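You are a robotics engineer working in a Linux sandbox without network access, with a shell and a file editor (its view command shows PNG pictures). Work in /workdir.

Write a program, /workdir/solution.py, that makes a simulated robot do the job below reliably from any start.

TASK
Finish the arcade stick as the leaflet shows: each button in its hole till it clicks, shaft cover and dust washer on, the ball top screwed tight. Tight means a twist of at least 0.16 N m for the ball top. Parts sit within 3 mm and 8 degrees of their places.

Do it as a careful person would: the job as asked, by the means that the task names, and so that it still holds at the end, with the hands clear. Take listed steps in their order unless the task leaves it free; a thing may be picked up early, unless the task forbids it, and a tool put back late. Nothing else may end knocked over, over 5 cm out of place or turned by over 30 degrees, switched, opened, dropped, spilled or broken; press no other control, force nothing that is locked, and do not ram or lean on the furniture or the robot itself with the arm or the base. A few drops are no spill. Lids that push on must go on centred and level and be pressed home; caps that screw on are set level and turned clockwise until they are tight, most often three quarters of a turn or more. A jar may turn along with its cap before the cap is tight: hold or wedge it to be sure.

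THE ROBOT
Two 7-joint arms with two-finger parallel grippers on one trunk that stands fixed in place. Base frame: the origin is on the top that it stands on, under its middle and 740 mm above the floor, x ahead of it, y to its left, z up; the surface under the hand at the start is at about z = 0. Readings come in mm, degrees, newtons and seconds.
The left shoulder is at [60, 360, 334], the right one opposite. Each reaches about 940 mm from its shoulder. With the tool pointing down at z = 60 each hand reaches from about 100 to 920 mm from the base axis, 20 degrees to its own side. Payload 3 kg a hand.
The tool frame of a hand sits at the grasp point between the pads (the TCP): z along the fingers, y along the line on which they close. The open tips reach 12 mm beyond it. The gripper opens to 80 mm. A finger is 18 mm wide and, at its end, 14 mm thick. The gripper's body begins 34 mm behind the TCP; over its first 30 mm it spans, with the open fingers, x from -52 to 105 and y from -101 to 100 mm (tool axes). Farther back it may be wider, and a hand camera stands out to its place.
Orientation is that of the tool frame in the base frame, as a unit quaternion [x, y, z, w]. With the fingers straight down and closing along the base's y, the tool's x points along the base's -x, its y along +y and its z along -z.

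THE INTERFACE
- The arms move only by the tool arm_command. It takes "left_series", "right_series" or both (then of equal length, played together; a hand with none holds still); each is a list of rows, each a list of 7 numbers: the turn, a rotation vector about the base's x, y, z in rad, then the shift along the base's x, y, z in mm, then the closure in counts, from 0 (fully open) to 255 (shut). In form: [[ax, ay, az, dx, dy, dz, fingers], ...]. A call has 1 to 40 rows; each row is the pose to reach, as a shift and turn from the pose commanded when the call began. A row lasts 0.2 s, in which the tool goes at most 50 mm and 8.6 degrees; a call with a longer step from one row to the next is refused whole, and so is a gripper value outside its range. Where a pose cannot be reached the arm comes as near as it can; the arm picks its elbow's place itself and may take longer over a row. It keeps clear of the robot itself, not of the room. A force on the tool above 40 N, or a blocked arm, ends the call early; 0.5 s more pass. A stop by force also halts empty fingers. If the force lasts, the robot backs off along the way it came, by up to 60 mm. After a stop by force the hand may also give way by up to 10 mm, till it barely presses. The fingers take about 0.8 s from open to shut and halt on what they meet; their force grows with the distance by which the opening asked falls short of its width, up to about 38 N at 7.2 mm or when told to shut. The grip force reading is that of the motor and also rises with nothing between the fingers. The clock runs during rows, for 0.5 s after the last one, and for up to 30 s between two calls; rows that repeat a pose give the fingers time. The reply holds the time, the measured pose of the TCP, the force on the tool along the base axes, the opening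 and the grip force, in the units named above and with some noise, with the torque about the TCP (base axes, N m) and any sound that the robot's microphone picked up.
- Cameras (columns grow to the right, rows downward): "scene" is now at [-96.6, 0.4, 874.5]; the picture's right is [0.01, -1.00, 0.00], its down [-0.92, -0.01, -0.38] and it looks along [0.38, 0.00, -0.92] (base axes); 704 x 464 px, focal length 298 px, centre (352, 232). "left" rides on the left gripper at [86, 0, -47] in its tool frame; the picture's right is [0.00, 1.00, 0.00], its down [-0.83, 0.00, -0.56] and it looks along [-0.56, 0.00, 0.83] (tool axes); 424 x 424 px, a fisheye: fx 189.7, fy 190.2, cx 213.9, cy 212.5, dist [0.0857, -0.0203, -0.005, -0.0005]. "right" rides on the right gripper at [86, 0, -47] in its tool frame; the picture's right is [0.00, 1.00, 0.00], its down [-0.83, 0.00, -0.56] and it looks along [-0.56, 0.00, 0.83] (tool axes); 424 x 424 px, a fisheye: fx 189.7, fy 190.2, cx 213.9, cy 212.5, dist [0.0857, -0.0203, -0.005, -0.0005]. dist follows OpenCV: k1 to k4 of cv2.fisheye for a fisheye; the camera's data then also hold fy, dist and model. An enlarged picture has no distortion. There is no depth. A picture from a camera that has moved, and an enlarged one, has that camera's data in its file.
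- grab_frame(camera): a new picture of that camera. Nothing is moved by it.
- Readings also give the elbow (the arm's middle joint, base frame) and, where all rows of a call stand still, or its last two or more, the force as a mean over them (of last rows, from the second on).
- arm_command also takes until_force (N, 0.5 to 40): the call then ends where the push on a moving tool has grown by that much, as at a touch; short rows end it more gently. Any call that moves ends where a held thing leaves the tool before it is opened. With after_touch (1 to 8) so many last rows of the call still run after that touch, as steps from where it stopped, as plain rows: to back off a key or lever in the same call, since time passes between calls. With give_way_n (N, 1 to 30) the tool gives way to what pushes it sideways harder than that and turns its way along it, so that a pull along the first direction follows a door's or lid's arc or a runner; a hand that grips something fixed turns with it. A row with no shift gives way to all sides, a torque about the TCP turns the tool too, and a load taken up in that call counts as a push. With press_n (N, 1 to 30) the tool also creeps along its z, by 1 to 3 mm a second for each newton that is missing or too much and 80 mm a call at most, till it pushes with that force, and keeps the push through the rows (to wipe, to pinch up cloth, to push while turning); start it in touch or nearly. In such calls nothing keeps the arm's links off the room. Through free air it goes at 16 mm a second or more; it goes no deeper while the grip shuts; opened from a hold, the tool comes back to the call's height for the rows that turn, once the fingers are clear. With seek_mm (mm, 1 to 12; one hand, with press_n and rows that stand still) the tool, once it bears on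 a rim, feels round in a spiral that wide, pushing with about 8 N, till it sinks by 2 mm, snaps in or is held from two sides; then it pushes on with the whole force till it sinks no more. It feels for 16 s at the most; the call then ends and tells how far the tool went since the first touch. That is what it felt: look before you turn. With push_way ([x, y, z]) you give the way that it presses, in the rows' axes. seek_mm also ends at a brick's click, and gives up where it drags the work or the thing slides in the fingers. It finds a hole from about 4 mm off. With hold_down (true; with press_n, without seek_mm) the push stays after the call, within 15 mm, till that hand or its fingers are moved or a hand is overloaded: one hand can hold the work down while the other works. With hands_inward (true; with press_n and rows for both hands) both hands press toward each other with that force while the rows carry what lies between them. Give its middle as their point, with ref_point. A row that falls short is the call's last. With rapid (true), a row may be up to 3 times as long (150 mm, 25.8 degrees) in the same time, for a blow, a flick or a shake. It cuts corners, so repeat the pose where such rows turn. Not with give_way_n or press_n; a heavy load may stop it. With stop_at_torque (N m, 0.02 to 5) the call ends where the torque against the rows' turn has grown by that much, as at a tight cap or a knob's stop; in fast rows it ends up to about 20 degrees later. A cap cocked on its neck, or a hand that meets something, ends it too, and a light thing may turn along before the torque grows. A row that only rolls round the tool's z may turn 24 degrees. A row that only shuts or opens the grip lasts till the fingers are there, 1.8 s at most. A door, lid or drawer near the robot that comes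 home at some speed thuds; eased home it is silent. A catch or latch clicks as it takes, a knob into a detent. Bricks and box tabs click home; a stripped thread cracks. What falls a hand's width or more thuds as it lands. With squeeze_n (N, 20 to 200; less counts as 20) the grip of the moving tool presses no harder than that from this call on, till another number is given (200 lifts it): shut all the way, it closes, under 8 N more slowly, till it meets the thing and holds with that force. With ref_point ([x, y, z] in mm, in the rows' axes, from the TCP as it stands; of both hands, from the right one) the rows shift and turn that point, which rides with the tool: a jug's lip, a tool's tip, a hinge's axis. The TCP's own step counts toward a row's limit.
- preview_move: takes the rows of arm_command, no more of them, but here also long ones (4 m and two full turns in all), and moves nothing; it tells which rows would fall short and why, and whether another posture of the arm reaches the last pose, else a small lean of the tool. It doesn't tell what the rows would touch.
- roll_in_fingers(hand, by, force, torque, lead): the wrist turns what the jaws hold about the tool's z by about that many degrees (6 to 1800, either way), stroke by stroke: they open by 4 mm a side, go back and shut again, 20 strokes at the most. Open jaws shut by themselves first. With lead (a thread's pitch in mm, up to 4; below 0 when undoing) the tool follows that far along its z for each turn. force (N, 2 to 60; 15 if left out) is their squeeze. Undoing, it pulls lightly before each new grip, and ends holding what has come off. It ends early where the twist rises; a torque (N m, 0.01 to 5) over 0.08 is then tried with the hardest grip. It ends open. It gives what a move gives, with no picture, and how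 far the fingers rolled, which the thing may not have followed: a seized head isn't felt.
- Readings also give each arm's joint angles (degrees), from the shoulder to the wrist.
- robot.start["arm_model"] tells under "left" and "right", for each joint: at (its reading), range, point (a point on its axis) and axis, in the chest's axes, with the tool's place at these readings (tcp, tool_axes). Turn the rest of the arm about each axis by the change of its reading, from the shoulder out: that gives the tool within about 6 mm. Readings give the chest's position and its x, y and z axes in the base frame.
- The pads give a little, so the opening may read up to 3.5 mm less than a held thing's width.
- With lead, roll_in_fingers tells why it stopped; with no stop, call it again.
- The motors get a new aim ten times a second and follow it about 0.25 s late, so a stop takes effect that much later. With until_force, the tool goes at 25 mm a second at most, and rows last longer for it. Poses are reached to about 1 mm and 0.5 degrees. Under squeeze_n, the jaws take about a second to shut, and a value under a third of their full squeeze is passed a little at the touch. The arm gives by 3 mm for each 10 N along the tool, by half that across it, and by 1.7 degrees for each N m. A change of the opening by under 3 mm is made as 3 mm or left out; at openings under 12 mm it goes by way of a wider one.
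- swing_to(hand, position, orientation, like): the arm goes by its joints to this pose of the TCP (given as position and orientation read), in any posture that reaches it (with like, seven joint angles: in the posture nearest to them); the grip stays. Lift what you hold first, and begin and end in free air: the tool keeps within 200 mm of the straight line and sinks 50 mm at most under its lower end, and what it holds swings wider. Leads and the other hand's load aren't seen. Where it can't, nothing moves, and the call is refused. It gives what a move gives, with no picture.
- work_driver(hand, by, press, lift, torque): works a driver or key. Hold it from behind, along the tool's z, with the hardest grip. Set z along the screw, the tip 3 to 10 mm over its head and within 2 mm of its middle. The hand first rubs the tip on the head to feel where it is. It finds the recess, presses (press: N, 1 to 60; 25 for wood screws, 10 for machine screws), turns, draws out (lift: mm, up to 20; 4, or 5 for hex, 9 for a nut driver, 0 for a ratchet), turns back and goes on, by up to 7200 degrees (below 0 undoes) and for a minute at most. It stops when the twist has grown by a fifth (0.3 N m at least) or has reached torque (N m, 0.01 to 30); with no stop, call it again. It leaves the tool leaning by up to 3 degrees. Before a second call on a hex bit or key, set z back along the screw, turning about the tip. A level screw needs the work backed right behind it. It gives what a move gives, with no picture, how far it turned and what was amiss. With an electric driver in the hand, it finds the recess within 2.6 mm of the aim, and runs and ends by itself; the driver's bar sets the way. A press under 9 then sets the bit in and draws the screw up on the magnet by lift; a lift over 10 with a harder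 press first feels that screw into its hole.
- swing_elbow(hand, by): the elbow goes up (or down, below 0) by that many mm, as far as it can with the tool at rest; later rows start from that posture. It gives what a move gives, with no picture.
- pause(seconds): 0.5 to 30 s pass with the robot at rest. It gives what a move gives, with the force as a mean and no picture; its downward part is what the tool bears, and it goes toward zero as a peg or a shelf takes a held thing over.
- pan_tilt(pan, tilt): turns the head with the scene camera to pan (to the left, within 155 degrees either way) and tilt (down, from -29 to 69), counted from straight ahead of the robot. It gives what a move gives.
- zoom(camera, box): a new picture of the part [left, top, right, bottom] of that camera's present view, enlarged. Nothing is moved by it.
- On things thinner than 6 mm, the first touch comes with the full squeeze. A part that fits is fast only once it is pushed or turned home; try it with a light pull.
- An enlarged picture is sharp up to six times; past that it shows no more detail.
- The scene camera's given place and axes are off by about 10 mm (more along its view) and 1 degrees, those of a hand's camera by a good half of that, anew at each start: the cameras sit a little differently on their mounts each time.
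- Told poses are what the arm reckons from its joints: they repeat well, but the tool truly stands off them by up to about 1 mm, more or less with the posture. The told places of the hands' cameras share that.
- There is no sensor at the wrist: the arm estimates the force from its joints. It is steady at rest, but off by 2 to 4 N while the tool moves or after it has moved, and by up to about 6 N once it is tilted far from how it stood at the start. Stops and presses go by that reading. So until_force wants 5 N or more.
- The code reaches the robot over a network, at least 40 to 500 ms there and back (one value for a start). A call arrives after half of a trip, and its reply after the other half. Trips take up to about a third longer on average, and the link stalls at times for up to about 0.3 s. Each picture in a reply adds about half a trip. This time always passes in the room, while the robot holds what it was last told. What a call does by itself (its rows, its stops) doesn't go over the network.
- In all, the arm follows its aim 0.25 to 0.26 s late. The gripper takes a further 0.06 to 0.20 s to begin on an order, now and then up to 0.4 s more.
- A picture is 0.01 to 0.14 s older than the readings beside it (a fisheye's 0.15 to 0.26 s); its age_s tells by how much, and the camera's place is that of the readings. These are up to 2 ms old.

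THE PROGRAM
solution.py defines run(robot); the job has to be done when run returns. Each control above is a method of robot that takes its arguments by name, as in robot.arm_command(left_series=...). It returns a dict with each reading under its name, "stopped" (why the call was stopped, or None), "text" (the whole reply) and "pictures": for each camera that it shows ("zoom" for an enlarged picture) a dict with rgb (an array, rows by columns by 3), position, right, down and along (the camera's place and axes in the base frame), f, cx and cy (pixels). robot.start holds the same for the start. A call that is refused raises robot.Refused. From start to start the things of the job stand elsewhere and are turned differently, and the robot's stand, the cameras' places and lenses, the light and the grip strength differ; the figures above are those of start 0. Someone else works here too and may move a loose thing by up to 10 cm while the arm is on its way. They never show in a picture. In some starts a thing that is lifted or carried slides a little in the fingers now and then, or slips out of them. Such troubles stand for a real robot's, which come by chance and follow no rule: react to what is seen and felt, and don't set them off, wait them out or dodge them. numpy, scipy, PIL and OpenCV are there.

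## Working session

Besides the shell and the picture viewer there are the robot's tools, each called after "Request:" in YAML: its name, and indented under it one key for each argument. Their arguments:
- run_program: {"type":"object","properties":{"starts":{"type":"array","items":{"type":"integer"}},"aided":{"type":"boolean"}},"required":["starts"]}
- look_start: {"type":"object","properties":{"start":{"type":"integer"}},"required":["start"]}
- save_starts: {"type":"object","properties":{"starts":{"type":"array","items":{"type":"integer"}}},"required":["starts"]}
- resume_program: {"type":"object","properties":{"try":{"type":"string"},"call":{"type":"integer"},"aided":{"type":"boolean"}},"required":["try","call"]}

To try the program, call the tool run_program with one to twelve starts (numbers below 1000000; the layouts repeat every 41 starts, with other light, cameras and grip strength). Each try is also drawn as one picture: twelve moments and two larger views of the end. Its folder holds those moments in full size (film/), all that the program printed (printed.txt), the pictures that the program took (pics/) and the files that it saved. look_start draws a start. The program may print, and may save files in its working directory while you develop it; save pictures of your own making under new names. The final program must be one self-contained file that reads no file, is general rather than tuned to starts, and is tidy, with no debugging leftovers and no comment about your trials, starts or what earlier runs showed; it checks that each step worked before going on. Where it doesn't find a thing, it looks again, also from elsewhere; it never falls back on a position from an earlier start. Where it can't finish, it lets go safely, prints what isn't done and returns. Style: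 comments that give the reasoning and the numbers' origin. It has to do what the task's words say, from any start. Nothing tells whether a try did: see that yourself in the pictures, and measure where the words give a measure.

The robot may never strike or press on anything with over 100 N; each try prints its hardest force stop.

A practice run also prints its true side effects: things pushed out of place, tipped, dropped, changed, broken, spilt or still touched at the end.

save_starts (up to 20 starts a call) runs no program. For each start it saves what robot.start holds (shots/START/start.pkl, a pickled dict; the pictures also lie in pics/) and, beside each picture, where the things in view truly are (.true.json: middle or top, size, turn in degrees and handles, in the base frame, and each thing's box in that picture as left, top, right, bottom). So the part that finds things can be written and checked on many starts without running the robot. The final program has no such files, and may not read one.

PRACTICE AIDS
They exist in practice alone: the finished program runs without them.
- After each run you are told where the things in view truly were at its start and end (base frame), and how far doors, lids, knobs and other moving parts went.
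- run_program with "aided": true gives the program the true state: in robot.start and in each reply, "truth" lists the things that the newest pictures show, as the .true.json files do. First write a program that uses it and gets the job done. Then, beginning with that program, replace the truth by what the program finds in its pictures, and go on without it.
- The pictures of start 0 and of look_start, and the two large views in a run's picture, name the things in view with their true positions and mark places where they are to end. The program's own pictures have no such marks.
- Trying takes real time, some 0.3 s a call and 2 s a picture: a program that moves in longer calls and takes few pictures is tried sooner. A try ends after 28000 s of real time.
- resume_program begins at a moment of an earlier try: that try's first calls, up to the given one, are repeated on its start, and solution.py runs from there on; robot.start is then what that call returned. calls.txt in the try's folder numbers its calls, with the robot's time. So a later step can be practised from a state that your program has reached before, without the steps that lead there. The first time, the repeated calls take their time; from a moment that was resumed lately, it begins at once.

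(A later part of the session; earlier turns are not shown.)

```bash
cd /workdir; cat src/c_vision.py src/d_arms.py
```

```text
# ------------------------------------------------------------------------- measuring by camera

# Colours as (log red/green, log green/blue), which shading hardly changes; read off pictures.
COLOURS = [("table", 0.25, 0.42), ("table", 0.30, 0.58), ("white", 0.02, 0.02),
           ("white", 0.10, 0.12), ("teal", -0.7, 0.0), ("red", 1.0, 0.2), ("red", 1.0, 0.48),
           ("red", 0.7, 0.1), ("orange", 0.72, 0.78), ("orange", 0.63, 0.47),
           ("yellow", 0.27, 1.1), ("green", -0.45, 0.6), ("blue", -0.3, -0.42)]
COLOUR_NAMES = np.array([c[0] for c in COLOURS])
COLOUR_VALUES = np.array([c[1:] for c in COLOURS], np.float32)


def chroma(rgb):
    logs = np.log(np.maximum(rgb, 0) + 6)  # the 6 tames the grain in dark pixels
    return logs[..., :2] - logs[..., 1:]


def colour_gap(rgb, colour):
    values = COLOUR_VALUES[COLOUR_NAMES == colour]
    return np.linalg.norm(chroma(rgb)[..., None, :] - values, axis=-1).min(-1)


def name_colours(rgb, cast=0.):
    """The name of each pixel's nearest colour."""
    gaps = ((chroma(rgb)[..., None, :] - cast - COLOUR_VALUES) ** 2).sum(-1)
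    return COLOUR_NAMES[gaps.argmin(-1)]


class View(Body):
    """A picture without distortion. Its axes are right, down and along; screens are the things
    that may stand in the way of what is looked at."""

    def __init__(self, rgb, at, axes, f, centre, screens=()):
        super().__init__(at, axes)
        self.rgb, self.f, self.centre, self.screens = rgb, f, np.array(centre), list(screens)

    def pixels(self, points):
        p = self.local(points)
        return self.centre + self.f * p[..., :2] / np.maximum(p[..., 2:], 1)

    def rays(self, pixels):
        p = (np.asarray(pixels) - self.centre) / self.f
        return unit(np.concatenate([p, np.ones_like(p[..., :1])], -1) @ self.axes.T)

    def on_level(self, pixels, z):
        rays = self.rays(pixels)
        return self.at + rays * (z - self.at[2]) / rays[..., 2:]

    def shows(self, points, margin=3):
        pixels = self.pixels(points)
        return ((pixels > margin) & (pixels < np.array(self.rgb.shape[1::-1]) - margin)).all(-1)

    def sample(self, points):
        pixels = (self.pixels(points) - 0.5).astype(np.float32)
        return cv2.remap(self.rgb, pixels, None, cv2.INTER_CUBIC, borderMode=cv2.BORDER_REPLICATE)

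    def hidden(self, points, screens):
        blocked = np.zeros(len(points), bool)
        for screen in screens:
            blocked |= screen.blocks(points, self.at)
        return blocked


def trace(view, body, reach, screens=()):
    """Looks across each visible edge of the body, up to reach either way, for the real edge.

    Gives the points, their normals, how far out the real edges lie, and how sure each is (0..1).
    """
    found = [(np.zeros((0, 3)), np.zeros((0, 3)), np.zeros(0), np.zeros(0))]
    groups = body.edges(view.at)
    every = np.vstack([group.points for group in groups])
    seen = view.shows(every)
    seen[seen] = ~view.hidden(every[seen], [body, *view.screens, *screens])
    ends = np.cumsum([len(group.points) for group in groups])
    for (points, normals, colour), keep in zip(groups, np.split(seen, ends[:-1])):
        if not keep.any():
            continue
        points, normals = points[keep], normals[keep]
        pixel = view.local(points)[:, 2].mean() / view.f
        pace = max(pixel / 2, reach / 16, 0.12)
        count = int(np.ceil(reach / pace)) + 1
        offsets = pace * np.arange(-count, count + 1)

        def across(by):
            rgb = view.sample(points[:, None] + (offsets + by)[:, None] * normals[:, None])
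            return np.maximum(cv2.GaussianBlur(rgb, (7, 1), 1.2), 0)

        change = (across(pace) - across(-pace)) / (across(0).mean(1, keepdims=True) + 30)
        if colour in ("dark", "bright"):
            strength = np.maximum(change.sum(-1) * (1 if colour == "dark" else -1), 0)
        else:
            strength = np.abs(change).sum(-1)
        if colour not in ("dark", "bright", "white"):
            # Glare bleaches the outer millimetre of a glossy part, so its colour counts deeper in.
            inside = np.minimum(*[colour_gap(across(-4 * pace - d), colour) for d in (0, 1.5)])
            strength *= np.clip((colour_gap(across(4 * pace), colour) - inside) / 0.3, 0, 1)
        # Of two like edges the nearer one wins.
        best = np.argmax(strength * np.exp(-0.7 * (offsets / reach) ** 2), 1)
        inner = np.clip(best, 1, len(offsets) - 2)
        before, peak, after = (strength[np.arange(len(best)), inner + k] for k in (-1, 0, 1))
        between = np.clip((after - before) / (4 * peak - 2 * before - 2 * after + 1e-6), -1, 1)
        sure = peak ** 2 / (peak ** 2 + 0.08 ** 2) * (best == inner)  # 0.08 is twice the grain
        found.append((points, normals, offsets[inner] + pace * between, sure))
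    return [np.concatenate(column) for column in zip(*found)]


def levers(points, normals, pivot):
    """How far each edge goes outward for a shift of its body, and for a turn about the pivot."""
    return np.hstack([normals, np.cross(points - pivot, normals)])


def robust_step(rows, offsets, sure, reach, spread, strayed):
    """The step that best explains the offsets, with stray edges weighed down. The unknowns have
    already strayed so far from their first guess, which is good to within spread."""
    scale = max(reach / 4, 0.2)
    step, weights = np.zeros(len(spread)), sure
    for _ in range(6):
        # Neighbouring edge points share their errors, so each counts as good to 1 mm only.
        normal = rows.T @ (weights[:, None] * rows) + np.diag(spread ** -2.)
        step = np.linalg.solve(normal, rows.T @ (weights * offsets) - strayed / spread ** 2)
        weights = sure / (1 + ((offsets - rows @ step) / scale) ** 2) ** 2
    return step


def support(views, body, screens=()):
    """The share of the body's visible edges that the pictures confirm."""
    total = count = 0
    for view in views:
        near = max(0.5, distance(view.at, body.at) / view.f)
        _, _, offsets, sure = trace(view, body, 2.5 * near, screens)
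        total += (sure * np.exp(-0.5 * (offsets / near) ** 2)).sum()
        count += len(sure)
    return total / max(count, 30)


def fit(views, body, shift, tilt, reaches=(4, 2.5, 1.5, 1), screens=(), frame=np.eye(3)):
    """Moves the body till its edges lie on those in the pictures. shift and tilt tell how far
    it may be from the guess, along and about the axes of frame."""
    spread = np.r_[np.broadcast_to(shift, 3), np.radians(np.broadcast_to(tilt, 3))]
    basis, strayed = np.kron(np.eye(2), frame), np.zeros(6)
    for reach in reaches:
        traces = [trace(view, body, reach, screens) for view in views]
        points, normals, offsets, sure = map(np.concatenate, zip(*traces))
        step = robust_step(levers(points, normals, body.at) @ basis, offsets, sure, reach,
                           spread, strayed)
        strayed += step
        body = body.moved(basis @ step)
    return body


def find_socket(view, ball):
    """The ball, turned so that its hole is where the picture shows it; None if it shows none."""
    # Seen more than 65 degrees off its axis, the hole is too thin a slit.
    sight = axes_about(view.at - ball.at)
    turns = [v for v in grid(*[np.radians(np.arange(-66, 67, 2.5))] * 2, [0.]) if v @ v < 1.3]
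    frames = np.array([sight @ spin(v) for v in turns])
    flat = np.vstack([0.5 * SOCKET * circle(6), 1.7 * SOCKET * circle(12)]) - SPHERE.foot * UP
    points = ball.at + np.einsum("nij,kj->nki", frames, flat)
    rgb = view.sample(points)
    dark = (rgb[:, :6, 0].mean(1) + 3) / (np.sort(rgb[:, 6:, 0])[:, 2] + 3)
    hidden = view.hidden(points[:, :6].reshape(-1, 3), view.screens).reshape(-1, 6).any(1)
    dark[hidden | ((name_colours(rgb[:, 6:]) == "red").mean(1) < 0.6)] = 1
    if dark.min() > 0.75:  # shading alone gives 0.9 and more, the hole about 0.5
        return None
    ball = Part(BALL, ball.at, -frames[dark.argmin()][:, 2])
    return fit([view], ball, 1, 10, (2, 1.5, 1, 1))


def calibrate(views, case, error, spread, case_spread):
    """Finds the camera's error and the case's place with which all views agree on its edges.
    The views stand where the camera was told to be; the spreads tell what to trust how far."""
    spread = np.r_[np.repeat(spread, 3), case_spread, case_spread, 0.01, 0.01, 0.01, case_spread / 3]
    spread[[3, 4, 5, 9, 10, 11]] *= np.pi / 180
    strayed = np.r_[error, np.zeros(6)]
    for reach in (10, 8, 5, 3, 2, 1.5, 1, 1):
        rows, traces = [], []
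        for view in views:
            view = corrected(view, strayed[:6])
            points, normals, *found = trace(view, case, max(reach, 1.5 * view.at[2] / view.f))
            rows.append(np.hstack([-levers(points, normals, view.at) @ np.kron(np.eye(2), view.axes),
                                   levers(points, normals, case.at)]))
            traces.append(found)
        step = robust_step(np.vstack(rows), *map(np.concatenate, zip(*traces)), reach, spread,
                           strayed)
        strayed += step
        case = case.moved(step[6:])
    return strayed[:6], case


def corrected(camera, error):
    """The camera where it truly is; the error is a shift and a turn in its own axes."""
    return camera.placed(camera.world(error[:3]), camera.axes @ spin(error[3:]))


# ---------------------------------------------------------------------------- cameras and arms

def told_place(picture):
    axes = np.column_stack([picture["right"], picture["down"], picture["along"]])
    return Body(picture["position"], Rotation.from_matrix(axes).as_matrix())


class Camera:
    """error is how the camera truly stands from its told place: a shift and a turn, own axes."""

    def __init__(self, robot, name):
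        self.robot, self.name, self.error = robot, name, np.zeros(6)
        self.lens = robot.start["pictures"][name]
        self.size = np.array(self.lens["rgb"].shape[1::-1], float)
        self.told = told_place(self.lens)

    def pixels(self, place, points):
        lens, p = self.lens, place.local(points)
        flat = p[:, :2] / np.maximum(p[:, 2:], 1)
        if lens.get("model") == "fisheye":
            r = np.linalg.norm(flat, axis=1, keepdims=True) + 1e-9
            t = np.arctan(r)
            flat *= t * (1 + sum(k * t ** (2 * n + 2) for n, k in enumerate(lens["dist"]))) / r
        return flat * lens["f"] + [lens["cx"], lens["cy"]]

    def zoom(self, points):
        """An enlarged picture that holds these points."""
        pixels = self.pixels(corrected(self.told, self.error), points)
        low, high = np.clip([pixels.min(0), pixels.max(0)], 0, self.size)
        half = self.size / 2 * np.clip(((high - low) / self.size).max(), 1 / 6, 0.99)
        middle = np.clip((low + high) / 2, half + 1, self.size - half - 1)
        box = np.r_[middle - half, middle + half].tolist()
        picture = self.robot.zoom(camera=self.name, box=box)["pictures"]["zoom"]
        self.told = told_place(picture)
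        place = corrected(self.told, self.error)
        rgb = cv2.GaussianBlur(picture["rgb"].astype(np.float32), (0, 0), 0.7)
        return View(rgb, place.at, place.axes, picture["f"], (picture["cx"], picture["cy"]))


class Pose(Body):
    """A place of the tool. At yaw 0 and pitch 0 it points down with its camera toward the robot;
    a pitch below 0 leans it toward the camera's side. The jaws always close level."""

    def __init__(self, at, yaw, pitch=0.):
        super().__init__(at, turn(UP, yaw) @ np.diag([-1., 1., -1.]) @ turn(EY, pitch))
        self.yaw, self.pitch = float(yaw), float(pitch)

    def raised(self, by, back=0.):
        """So much higher, and so much farther back along the tool."""
        return self.placed(self.at + by * UP - back * self.axes[:, 2])

    def toward(self, other, share):
        return Pose(self.at + share * (other.at - self.at),
                    self.yaw + share * (other.yaw - self.yaw),
                    self.pitch + share * (other.pitch - self.pitch))

    def steps_to(self, other, length, degrees):
        """How many steps of that length or turn it is to the other pose."""
        return max(distance(self.at, other.at) / length,
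                   np.hypot(other.yaw - self.yaw, other.pitch - self.pitch) / degrees)


TIPS = 12.  # how far the fingers reach beyond the tool's point


def finger_boxes(opening):
    """Pads and shanks in the tool's frame, as measured in pictures."""
    y = opening / 2
    return [box for s in (-1, 1) for box in (Box((-9, 9), (s * y, s * (y + 15)), (-6, TIPS)),
                                             Box((-10.5, 10.5), (s * y, s * (y + 26)), (-34, -6)))]


# The rest of the hand, likewise: its bar, the lug on its back, the camera and its stalk.
HAND_BOXES = [Box((-21, 21), (-104, 101), (-70, -34)), Box((-31, 31), (-104, 101), (-105, -70)),
              Box((-52, -31), (-17, 17), (-87, -47)), Box((72, 110), (-15, 15), (-88, -47)),
              Box((30, 72), (-15, 15), (-110, -80))]


def closure_for(opening):
    return int(round(255 * np.clip(1 - opening / 80, 0, 1)))


SHOULDER = np.array([60., 360., 334.])  # the left one

# The robot keeps its hands well clear of its own two columns and of its mast. Each row is a point
# of the tool and its least distance from a column and from the mast; fitted to what preview_move
# allows, they are good to 7 mm.
KEEP_CLEAR = np.array([(0, 0, 0, 92, 94), (0, -50, -30, 140, 68), (0, 0, -30, 140, 60),
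                       (0, 50, -30, 140, 68), (0, -110, -36, 0, 68), (0, 110, -36, 0, 68),
                       (0, 0, -90, 171, 60), (0, 0, -207, 171, 60), (62, 0, -65, 144, 46)])


def crowding(pose):
    """By how much the hand may be too near the robot itself."""
    x, y, _ = pose.world(KEEP_CLEAR[:, :3]).T
    gaps = np.column_stack([np.hypot(x - 52, np.abs(y) - SHOULDER[1]), np.hypot(x + 3, y)])
    return max(0., (KEEP_CLEAR[:, 3:] + 7 - gaps).max())


class Arm:
    def __init__(self, robot, side):
        self.robot, self.side, self.sign = robot, side, 1 if side == "left" else -1
        self.shoulder = SHOULDER * [1, self.sign, 1]
        # Parked here it hides nothing from the scene camera and is out of the other's way.
        self.home = Pose([330, 660 * self.sign, 400], 20 * self.sign)
        self.camera, self.closure = Camera(robot, side), 0
        self.mount = self.camera.told.seen_from(self.told_tool(robot.start))
        self.held = None  # the part in the fingers, in the tool's frame
        self.read(robot.start)

    def told_tool(self, reply):
        axes = Rotation.from_quat(reply[f"{self.side}_orientation"]).as_matrix()
        return Body(reply[f"{self.side}_position"], axes)

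    def note(self, tool):
        self.tool = tool
        self.camera.told = self.mount.carried_by(tool)
        # The last joint tells which way round the tool is wound.
        rough = heading(tool.at - self.shoulder) + self.sign * self.joints[6]
        yaw = rough + wrap(heading(tool.axes[:, 1]) - 90 - rough)
        along = Pose(tool.at, yaw).axes.T @ tool.axes[:, 2]
        self.pose = Pose(tool.at, yaw, np.degrees(np.arctan2(along[0], along[2])))

    def read(self, reply):
        """Takes in a reply; tells whether the call ran through."""
        self.joints = reply[f"{self.side}_joint angles"]
        self.note(self.told_tool(reply))
        self.text, self.opening = reply["text"], reply[f"{self.side}_gripper_width"]
        self.force = np.array(reply[f"{self.side}_force"])
        return not reply["stopped"] and "out of reach" not in self.text

    def rows(self, poses, start):
        rows, last = [], np.zeros(3)
        for pose in poses:
            vector = Rotation.from_matrix(pose.axes @ start.axes.T).as_rotvec()
            # Past half a turn the vector goes on growing instead of jumping to the other side.
            last = min(vector, vector - 2 * np.pi * unit(vector), key=lambda v: distance(v, last))
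            rows.append([*last.tolist(), *(pose.at - start.at).tolist(), self.closure])
        return rows

    def command(self, rows, **options):
        return self.read(self.robot.arm_command(**{f"{self.side}_series": rows}, **options))

    def stay(self, count=1, **options):
        return self.command([[0., 0., 0., 0., 0., 0., self.closure]] * count, **options)

    def go(self, *path, pace=45., **options):
        """Along straight lines through these poses, easing in and out of each, at pace mm a row.
        Rows count from the measured pose, which also takes out any standing error."""
        poses = []
        for start, end in zip([self.pose, *path], path):
            steps = start.steps_to(end, pace, 7.5)
            ramp = 0.35 if pace > 5 else 1.
            speeds = np.array([1.])
            while speeds.sum() < steps or speeds[0] > ramp:
                count = np.arange(1, len(speeds) + 2)
                speeds = np.minimum(1, ramp * np.minimum(count, count[::-1]))
            poses += [start.toward(end, share) for share in speeds.cumsum() / speeds.sum()]
        poses.append(poses[-1])  # time to settle
        start = self.tool
        for first in range(0, len(poses), 40):
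            if not self.command(self.rows(poses[first:first + 40], start), **options):
                return False
            start = poses[first:first + 40][-1]
        return True

    def travel(self, *path, pace=45.):
        """A move through free air, with whatever is held."""
        expect(self.go(*path, pace=pace), "a move was stopped")
        expect(self.held is None or self.opening > 5, "the part slipped from the fingers")

    def reaches(self, *path):
        poses = []
        for start, end in zip([self.pose, *path], path):
            count = int(start.steps_to(end, 400, 30)) + 1
            poses += [start.toward(end, (k + 1) / count) for k in range(count)]
        reply = self.robot.preview_move(**{f"{self.side}_series": self.rows(poses, self.tool)})
        return "every row is in reach" in reply["text"]

    def set_jaws(self, opening, **options):
        self.closure = closure_for(opening)
        self.stay(**options)

    def look(self, points):
        """An enlarged picture of these points, with the own hand as what may hide them."""
        view = self.camera.zoom(np.asarray(points))
        # The picture tells the orientation more finely than the reading. Its place is taken from
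        # the reading, so that what is seen and what is moved share one frame.
        self.note(Body(self.tool.at, self.camera.told.axes @ self.mount.axes.T))
        view.at, view.screens = self.eye(self.tool).at, self.screens()
        return view

    def screens(self):
        return [box.carried_by(self.tool) for box in finger_boxes(self.opening) + HAND_BOXES[:1]]

    def eye(self, pose):
        """The true place of the camera, were the tool at this pose."""
        return corrected(self.mount.carried_by(pose), self.camera.error)

    def easy_yaw(self, at):
        """The last joint's range of 328 degrees lies about the arm's heading, 45 degrees inward."""
        return heading(at - self.shoulder) - 45 * self.sign

    def unwound(self, at, yaw):
        """The turn of this yaw that the last joint can take."""
        return self.easy_yaw(at) + wrap(yaw - self.easy_yaw(at))

    def wrist(self, pose):
        """The wrist joint lies 210 mm behind the tool and 88 mm off its axis, toward the arm."""
        back = pose.world([0, 0, -210])
        return back + 88 * unit(np.cross(pose.axes[:, 2],
                                         np.cross(self.shoulder - back, pose.axes[:, 2])))

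    def strain(self, pose):
        """A price for poses near the robot, or near the end of the elbow's or wrist's range."""
        span = distance(self.wrist(pose), self.shoulder)
        twist = abs(pose.yaw - self.easy_yaw(pose.at))
        return (0.3 * max(0., 300 - span, span - 620) + 3 * max(0., 225 - span, span - 710)
                + 0.5 * max(0., twist - 110) + 5 * crowding(pose))

    def effort(self, pose):
        """A small price for the way there, to settle ties."""
        return 0.008 * distance(self.pose.at, pose.at) + 0.02 * abs(self.pose.yaw - pose.yaw)


def around(point, radius):
    """Points that frame a ball of this radius, for a picture."""
    return point + radius * unit(grid(*[(-1., 0., 1.)] * 3))
```

```bash
cd /workdir; cat src/e_table.py src/f_planning.py
```

```text
# ------------------------------------------------------------------------ the map of the table

CELL = 2.
MAP_X, MAP_Y = np.arange(-100, 760, CELL), np.arange(-800, 800, CELL)
MAP = grid(MAP_X, MAP_Y, [0.]).reshape(len(MAP_X), len(MAP_Y), 3)
# The stretch of table where parts may lie: between the arms, from the mast to the wall.
FIELD = grid([0., 590.], [-500., 480.], [0.])
# The mast and its clamp, and an arm's foot; measured in pictures.
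MAST = [Box((-100, 50), (-46, 46), (0, 900)), Box((0, 84), (-28, 28), (0, 116))]
ARM_FOOT_RADIUS = 80.
WALL_X = 690.


class Spot(namedtuple("Spot", "kinds ground view levels alone")):
    """A patch in a view that may be a part of one of these kinds, resting on one of these
    levels; alone is how free of furniture it stands (0..1)."""

    def place(self, level):
        """Seen from aside, a part's middle stands nearer the camera than its patch."""
        height = level - self.kinds[0].shape.foot
        return self.ground + (self.view.at - self.ground) * height / self.view.at[2]

    @property
    def at(self):
        return self.place(self.levels[0])

    def likeness(self, kind):
        """About 1 for a part of this kind that stands free, and under 0.3 for most else."""
        trust = {k: recognise(self.view, k, self.at, self.levels[0], 4)[1] for k in self.kinds}
        return (0.3 + 2 * trust[kind] - max(trust.values())) * self.alone ** 2


def cells(points):
    """Map coordinates in OpenCV's order: column (y), then row (x)."""
    return ((points[..., :2] - [MAP_X[0], MAP_Y[0]]) / CELL)[..., ::-1]


def footprint(points):
    mask = np.zeros(MAP.shape[:2], np.uint8)
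    cv2.fillConvexPoly(mask, cv2.convexHull(np.round(cells(points) * 16).astype(np.int32)), 1,
                       shift=4)
    return mask > 0


def grown(mask, by):
    return cv2.dilate(mask.astype(np.uint8), disc(by / CELL)) > 0


def opened(mask, width):
    """Without what is narrower than width."""
    return cv2.morphologyEx(mask.astype(np.uint8), cv2.MORPH_OPEN, disc(width / CELL / 2)) > 0


def patches(mask, least, most):
    """The connected patches whose area lies between these many square mm."""
    count, labels, stats, _ = cv2.connectedComponentsWithStats(mask.astype(np.uint8))
    return [labels == k for k in range(1, count) if least < stats[k, 4] * CELL ** 2 < most]


def from_arm_feet():
    return np.hypot(MAP[..., 0] - SHOULDER[0], np.abs(MAP[..., 1]) - SHOULDER[1])


def find_case(view, done, yaws=range(0, 360, 4)):
    """Matches a grey panel with marks at its holes against the picture, then fits its edges."""
    points = MAP[::2, ::2] + PANEL * UP
    rgb = cv2.resize(view.sample(MAP + PANEL * UP), points.shape[1::-1], None, 0, 0, cv2.INTER_AREA)
    seen, grey = view.shows(points), np.clip(rgb.mean(-1), 0, 255)
    usual = cv2.medianBlur(grey.astype(np.uint8), 15) + 10.
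    panel = seen & (name_colours(rgb) == "white") & (grey < 1.5 * usual)
    marked = seen * np.clip(4 * np.abs(grey + 10 - usual) / usual + ~panel, 0, 1)
    ticks = 2 * CELL * np.arange(-45, 46)
    near = grid(ticks, ticks, [0.]).reshape(len(ticks), len(ticks), 3)
    seats = np.array([step.seat[:2] for step in STEPS])
    best = (-np.inf,)
    for yaw in yaws:
        flat = (near @ turn(UP, yaw))[..., :2]
        outside = (np.abs(flat) - Case.HALF).max(-1)
        from_seat = np.linalg.norm(flat[..., None, :] - seats, axis=-1).min(-1)
        plain, rim, holes = (outside < -4) & (from_seat > 18), abs(outside - 12) < 8, from_seat < 13
        score = sum(cv2.filter2D(layer.astype(np.float32), -1, yes / yes.sum() - no / no.sum())
                    for layer, yes, no in ((panel, plain, rim), (marked, holes, plain)))
        top = np.unravel_index(score.argmax(), score.shape)
        if score[top] > best[0]:
            best = (score[top], Case(points[top], yaw, done))
    case = fit([view], best[1], (10, 10, 5), (0.01, 0.01, 5), (8, 6, 4, 3, 2, 2))
    return Case(case.at, heading(case.axes[:, 0]), done) if support([view], case) > 0.4 else None


def rough_calibration(views, case):
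    """A hand camera's shift misplaces the case by a step that turns with the hand. So views from
    several sides give a first guess of both: the case, and the camera's error."""
    yaws = heading(case.axes[:, 0]) + np.arange(-8, 9, 4)
    found = [(view, seen) for view in views for seen in [find_case(view, case.done, yaws)] if seen]
    expect(len(found) > 2, "the hand camera sees the case from too few sides")
    rows = np.vstack([np.hstack([np.eye(2), -view.axes[:2]]) for view, _ in found])
    answer = np.linalg.lstsq(rows, np.ravel([seen.at[:2] for _, seen in found]), rcond=0.01)[0]
    return found[0][1].placed(at_height(answer, PANEL)), np.r_[answer[2:], 0, 0, 0]


def find_board(view, peg):
    boards = [Board(at_height(peg, 0), turn(UP, yaw)) for yaw in range(0, 360, 6)]
    board = max(boards, key=lambda b: support([view], b))
    board = fit([view], board, (2, 2, 0.01), (0.01, 0.01, 5), (3, 2))
    return board if support([view], board) > 0.42 else None


def ways_to_rest(kind, at, level):
    """Upright, on its head, and on its side in every direction."""
    shape, axes = kind.shape, [UP]
    if shape is TUBE:
        axes += list(circle(12)[:6])
    elif shape in (LARGE, SMALL):  # lying, a button rests on its flange and its foot: 5 degrees up
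        axes += [-UP, *(circle(12) + 0.09 * UP)]
    return [Part(kind, at, axis).resting(level) for axis in axes]


def recognise(view, kind, at, level, reach):
    """The part of this kind that best explains the picture near this place, and its support."""
    tried = []
    for guess in ways_to_rest(kind, at, level):
        swivel = 15 if 10 < guess.tilt < 170 else 0.01
        part = fit([view], guess, (reach, reach, 0.3), (0.01, 0.01, swivel), (reach, reach / 2, 2))
        tried.append((support([view], part), part))
    # It may also lean on something, or stand on something thin.
    leeway = 0.01 if kind is BALL else 4
    part = fit([view], max(tried, key=lambda t: t[0])[1], (2, 2, 1), leeway, (2, 1.5, 1, 1))
    return part, support([view], part)


class Survey:
    """What one picture from above tells: spots that may be parts, and how high all else may be."""

    def __init__(self, view, case):
        self.view, self.spots = view, []
        rgb, seen = view.sample(MAP), view.shows(MAP)
        seen[seen] = ~view.hidden(MAP[seen], view.screens)
        # The table's wood tells the light's colour cast.
        wood = seen & (name_colours(rgb) == "table")
        names = name_colours(rgb, np.median(chroma(rgb[wood]), 0) - COLOUR_VALUES[0]
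                             if wood.any() else 0.)
        wood, grey = seen & (names == "table"), rgb.mean(-1)
        self.panel = seen & self.shadow(case.world(grid(*np.outer(Case.HALF - 4, [-1, 1]), [0.])))
        fitted = np.any([self.shadow(part.skin()) for part in case.fittings()], 0)
        mast = np.vstack([MAST[1].skin(300), grid([-100., 55.], [-55., 55.], [0., 120.])])
        explained = grown(self.shadow(case.block().skin(300)) | self.shadow(mast), 5)
        free, ground = seen & ~grown(fitted, 4), wood | explained

        # Glare bleaches much of a glossy cap, so the colours vote over a few mm round each cell.
        # It also blurs the line between red and orange; the shapes tell those apart later.
        families = ((RED, BALL, ORANGE), (YELLOW,), (GREEN,), (BLUE,))
        masks = [free & np.isin(names, [kind.colour for kind in kinds]) for kinds in families]
        votes = np.array([cv2.GaussianBlur(mask.astype(np.float32), (0, 0), 5 / CELL)
                          for mask in masks])
        vivid, winner = votes.sum(0) > 0.3, votes.argmax(0)
        for k, kinds in enumerate(families):
            for patch in patches(opened(vivid & (winner == k), 14), 250, 6000):
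                # Buttons printed on the leaflet have no table round them, but neither has a part
                # on a mat; such patches come last.
                on_ground = ground[grown(patch, 12) & ~grown(patch, 4)].mean() > 0.3
                explained |= grown(patch, 6) & on_ground
                for piece in self.split(patch):
                    self.add(kinds, piece, 1. if on_ground else 0.4)

        # White parts are grey patches too small to be furniture, or bright ones on the panel.
        other = seen & ~wood & ~explained
        pale = (other & ~grown(opened(other, 50), 2) & (from_arm_feet() > ARM_FOOT_RADIUS + 25)
                & (grey > 0.4 * np.median(grey[ground & seen])))
        if self.panel.any():
            pale |= opened(free & self.panel & ~grown(vivid, 6)
                           & (grey > 1.5 * np.median(grey[self.panel])), 8)
        for patch in patches(opened(grown(pale, 2), 10), 150, 2200):
            alone = (wood | explained)[grown(patch, 12) & ~grown(patch, 3)].mean()
            if alone > 0.5:
                self.add((WASHER if patch.sum() * CELL ** 2 > 950 else COVER,), patch, alone)
            if alone > 0.9:
                other &= ~grown(patch, 4)
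        self.guess = self.guess_heights(opened(other, 8) | ~seen)

    def shadow(self, points):
        """The cells of the map that these points hide from the camera."""
        eye = self.view.at
        return footprint(eye + (points - eye) * eye[2] / np.maximum(eye[2] - points[:, 2:], 1))

    def add(self, kinds, patch, alone):
        if self.panel[patch].mean() > 0.6:
            levels = (PANEL, PANEL - 16)  # on the panel, or in a hole on its unsprung tabs
        else:
            levels = (Board.SEAT, Board.HEIGHT, 0) if WASHER in kinds else (0, Board.HEIGHT)
        self.spots.append(Spot(kinds, MAP[patch].mean(0), self.view, levels, alone))

    def split(self, patch):
        """Parts of one colour may touch: a patch much larger than one button is cut across."""
        middle = MAP[patch].mean(0)
        count = int(patch.sum() / self.shadow(Part(RED, middle).resting(0).skin()).sum() + 0.62)
        along = (MAP - middle) @ np.linalg.svd(MAP[patch] - middle, full_matrices=False)[2][0]
        cuts = np.quantile(along[patch], np.linspace(0, 1, max(count, 1) + 1))
        return [patch & (along >= low) & (along <= high) for low, high in zip(cuts, cuts[1:])]

    @staticmethod
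    def guess_heights(other):
        """One picture gives no heights, so these err on the high side: the things on the rack
        stand a little in from its edge and are 105 mm high at most, and the leaflets at the back
        rise by 1.65 mm for each mm from their feet, to 265 mm."""
        other = ~opened(~other, 24)
        inward = cv2.distanceTransform(other.astype(np.uint8), cv2.DIST_L2, 5) * CELL
        behind = np.zeros(other.shape, np.float32)
        for row in np.flatnonzero(MAP_X > 420):
            behind[row] = (behind[row - 1] + CELL) * other[row]
        heights = np.maximum(np.minimum(5 * inward, 108), np.minimum(2 * behind, 270))
        return heights


# ------------------------------------------------------------------------------------ planning

# From so far over a grasp and back along the tool the camera sees the part well past the fingers.
HOVER = (25., 35.)
BARRED = 1e5  # the price of a pose at which the hand would hit something
LANE_X = 420.  # along this line both arms reach everywhere, clear of their own columns
PITCHES = (-36, 60)  # beyond these the hand touches the table with a part standing on it
STRAIGHT = 13.  # with more pitch than this the finger tips come too low over the panel

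# A way to hold a part or to put it somewhere; the least costly one in reach is taken.
Option = namedtuple("Option", "cost arm pose opening")


class Room:
    """How high things stand over each cell of the map, as layers with a price for entering."""

    def __init__(self, case, board, spots, guess):
        known = np.where((from_arm_feet() < ARM_FOOT_RADIUS) | (MAP[..., 0] > WALL_X), 900., 0.)
        lumps = [case.block().skin(300) + 1.5 * UP, *(box.skin(1000) for box in MAST),
                 *(part.skin() for part in case.fittings()),
                 *(Part(spot.kinds[0], spot.at).skin() for spot in spots)]
        if board:
            lumps += [board.corners() + Board.HEIGHT * UP,
                      *(board.world(peg + 5 * circle(8) + Board.PEG_HEIGHT * UP)
                        for peg in Board.PEGS)]
        for points in lumps:
            known = np.maximum(known, footprint(points) * points[:, 2].max())
        self.taken = np.maximum(known, guess) > 0

        def widened(heights, by):
            return cv2.dilate(heights.astype(np.float32), disc(by / CELL))

        # The price is for each mm that the hand dips into a layer, up to 10 mm for what is known.
        self.layers = [(widened(known, 2), 1e6, 10), (widened(known, 6), 3, 10),
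                       (widened(known, 12), 1, 10), (guess, 3, 60), (widened(guess, 16), 0.4, 60)]

    def dips(self, heights, points):
        column, row = np.clip(np.round(cells(points)).astype(int), 0,
                              np.array(heights.shape[::-1]) - 1).T
        return max(0., (heights[row, column] - points[:, 2]).max())

    def risk(self, arm, pose, hand):
        """The price of standing at this pose; hand is what outline() gives."""
        fingers, body = (pose.world(points) for points in hand)
        points = np.vstack([fingers - UP, body - 4 * UP, around(arm.wrist(pose), 75)])
        return sum(price * min(self.dips(heights, points), most)
                   for heights, price, most in self.layers)

    def sees(self, eye, target):
        return self.dips(self.layers[0][0], np.linspace(target, eye, 40)[2:]) == 0

    def clearings(self, near):
        """Places on the bare table with the most room round them, best first."""
        room = cv2.distanceTransform((~self.taken).astype(np.uint8), cv2.DIST_L2, 5) * CELL
        handy = (np.abs(MAP - [335, 0, 0]) < [185, 400, 1]).all(-1) & (from_arm_feet() > 260)
        worth = handy * (np.minimum(room, 90) - 0.03 * np.linalg.norm(MAP - near, axis=-1))
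        for _ in range(5):
            place = MAP[np.unravel_index(worth.argmax(), worth.shape)]
            worth = worth * (np.linalg.norm(MAP - place, axis=-1) > 70)
            yield place


# The last link of the arm is a drum round the tool's axis behind the hand.
HAND_BODY = np.vstack([*(box.skin(9) for box in HAND_BOXES),
                       *(90 * circle(40) - back * UP for back in (110, 150, 190))])


@lru_cache(None)
def outline(opening):
    return np.vstack([box.skin(4) for box in finger_boxes(opening)]), HAND_BODY


def climbs(pose, height):
    """Ways from the pose up to that height: straight up and, from a leaning pose, back along the
    tool, which keeps the wrist away from an overhanging shoulder."""
    rise = max(0., height - pose.at[2])
    slanted = [pose.raised(0, rise / -pose.axes[2, 2])] if abs(pose.pitch) > STRAIGHT else []
    return slanted + [pose.raised(rise)]


def route(room, arm, goal, *onward):
    """Poses that lead up, across and down to the goal, such that the onward ones are in reach
    too. A low way is preferred: what slips from the fingers then has not far to fall."""
    fingers, body = outline(round(arm.opening))
    hand = (np.vstack([fingers, arm.held.skin()]) if arm.held else fingers, body)
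    ways = []
    for height in (135, 200, 300):
        for start, end in product(climbs(arm.pose, height), climbs(goal, height)):
            lane = [pose.placed([LANE_X, *pose.at[1:]]) for pose in (start, end)]
            for path in ([start, end, goal], [start, *lane, end, goal]):
                # Straight up from where the hand stands is always free.
                legs = path if distance(start.at[:2], arm.pose.at[:2]) < 1 else [arm.pose, *path]
                poses = [a.toward(b, share) for a, b in zip(legs, legs[1:])
                         for share in np.linspace(0, 1, int(a.steps_to(b, 20, 10)) + 2)]
                risk = max(room.risk(arm, pose.raised(-10), hand) for pose in poses)
                strain = np.mean(np.sort([arm.strain(pose) for pose in poses])[-5:])
                ways.append((risk + strain + height / 20 + 2 * len(path), path))
    for cost, path in sorted(ways, key=lambda way: way[0])[:4]:
        if cost < BARRED and arm.reaches(*path, *onward):
            return path
    return None


def by_cost(room, options):
    """The options from the least costly on. The room's price is slow to reckon, so it is added
    only to those that come up."""
    queue = sorted((option.cost, k, False) for k, option in enumerate(options))
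    while queue:
        cost, k, priced = heapq.heappop(queue)
        _, arm, pose, opening = options[k]
        if priced:
            yield options[k]._replace(cost=cost)
        else:
            cost += room.risk(arm, pose, outline(round(opening)))
            if cost < BARRED:
                heapq.heappush(queue, (cost, k, True))


def righting_pitch(held):
    """The tool's pitch at which the held part stands most nearly upright."""
    return float(np.degrees(np.arctan2(held.axis[0], -held.axis[2])))


def held_tilt(held, pitch):
    return angle(Pose(np.zeros(3), 0, pitch).axes @ held.axis, UP)


def goes_on(held, leeway=0.):
    """Whether the part can go on as it is held. The ball is screwed about the tool's axis."""
    if held.kind is BALL:
        return held_tilt(held, 0) < 1 + leeway
    pitch = righting_pitch(held)
    return abs(pitch) < STRAIGHT + leeway and held_tilt(held, pitch) < 5


def grasp_pose(part, yaw, pitch, aside=0.):
    """The part's grip lies 4 mm short of the finger tips, toward their lower corner; a ball taken
    straight lies in the middle of the pads. aside shifts the grasp along the tool's x."""
    pose = Pose(np.zeros(3), yaw, pitch)
    bite = np.array([np.clip(aside - 6 * np.sin(np.radians(pitch)), -7, 7), 0,
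                     3 if part.kind is BALL and abs(pitch) < STRAIGHT else 8])
    along = abs(part.axis @ pose.axes[:, 1]) > 0.7  # taken end to end
    pose = pose.placed(part.at + (0 if along else part.shape.grip) * part.axis - pose.axes @ bite)
    tips = pose.world([(-9, 0, TIPS), (9, 0, TIPS)])[:, 2].min()
    return pose.raised(max(0., part.at[2] - part.depth + 1.5 - tips) * (part.kind is not WASHER))


def grasps(room, arms, part):
    """Every way to take the part, priced by how well it can then be stood upright."""
    options, skin = [], part.skin() - part.at
    ends = [part, Part(part.kind, part.at, -part.axis)] if part.kind is COVER else [part]
    for part in ends if part.tilt > 45 else [max(ends, key=lambda end: end.axis[2])]:
        lying = 15 < part.tilt < 165
        step = 90 if lying and part.kind is not BALL else 15
        for yaw, pitch, aside in grid(heading(part.axis) * lying + np.arange(0, 360, step),
                                      np.arange(PITCHES[0], PITCHES[1] + 1, 3), (0, -5, 5)):
            pose = grasp_pose(part, yaw, pitch, aside)
            held, opening = part.seen_from(pose), np.ptp(skin @ pose.axes[:, 1]) + 10
            needed = righting_pitch(held)
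            left = held_tilt(held, np.clip(needed, *np.add(PITCHES, (3, -3))))
            cost = (0.4 * abs(needed) + 30 * (not goes_on(held)) + 2 * left
                    + 80 * (left > part.shape.topple) + 3 * abs(aside)
                    + 25 * (not room.sees(arms[0].eye(pose.raised(*HOVER)).at, part.at)))
            for arm in arms:
                pose = Pose(pose.at, arm.unwound(pose.at, yaw), pitch)
                options.append(Option(cost + arm.strain(pose) + arm.effort(pose), arm, pose, opening))
    return options


def holding(held, foot, yaw, pitch):
    """The pose of the tool that puts the held part's foot at this point."""
    pose = Pose(np.zeros(3), yaw, pitch)
    return pose.placed(foot - pose.axes @ held.foot)


def placings(arm, foot, pitches):
    """Every way to bring the held part's foot to this point and let go there."""
    options = []
    for yaw, pitch in grid(np.arange(0, 360, 15), pitches):
        pose = holding(arm.held, foot, arm.unwound(foot, yaw), pitch)
        low = arm.held.carried_by(pose)
        pose = pose.raised(foot[2] + low.depth - low.at[2])
        cost = 4 * held_tilt(arm.held, pitch) + arm.strain(pose) + arm.effort(pose)
        options.append(Option(cost, arm, pose, arm.opening + 10))
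    return options
```

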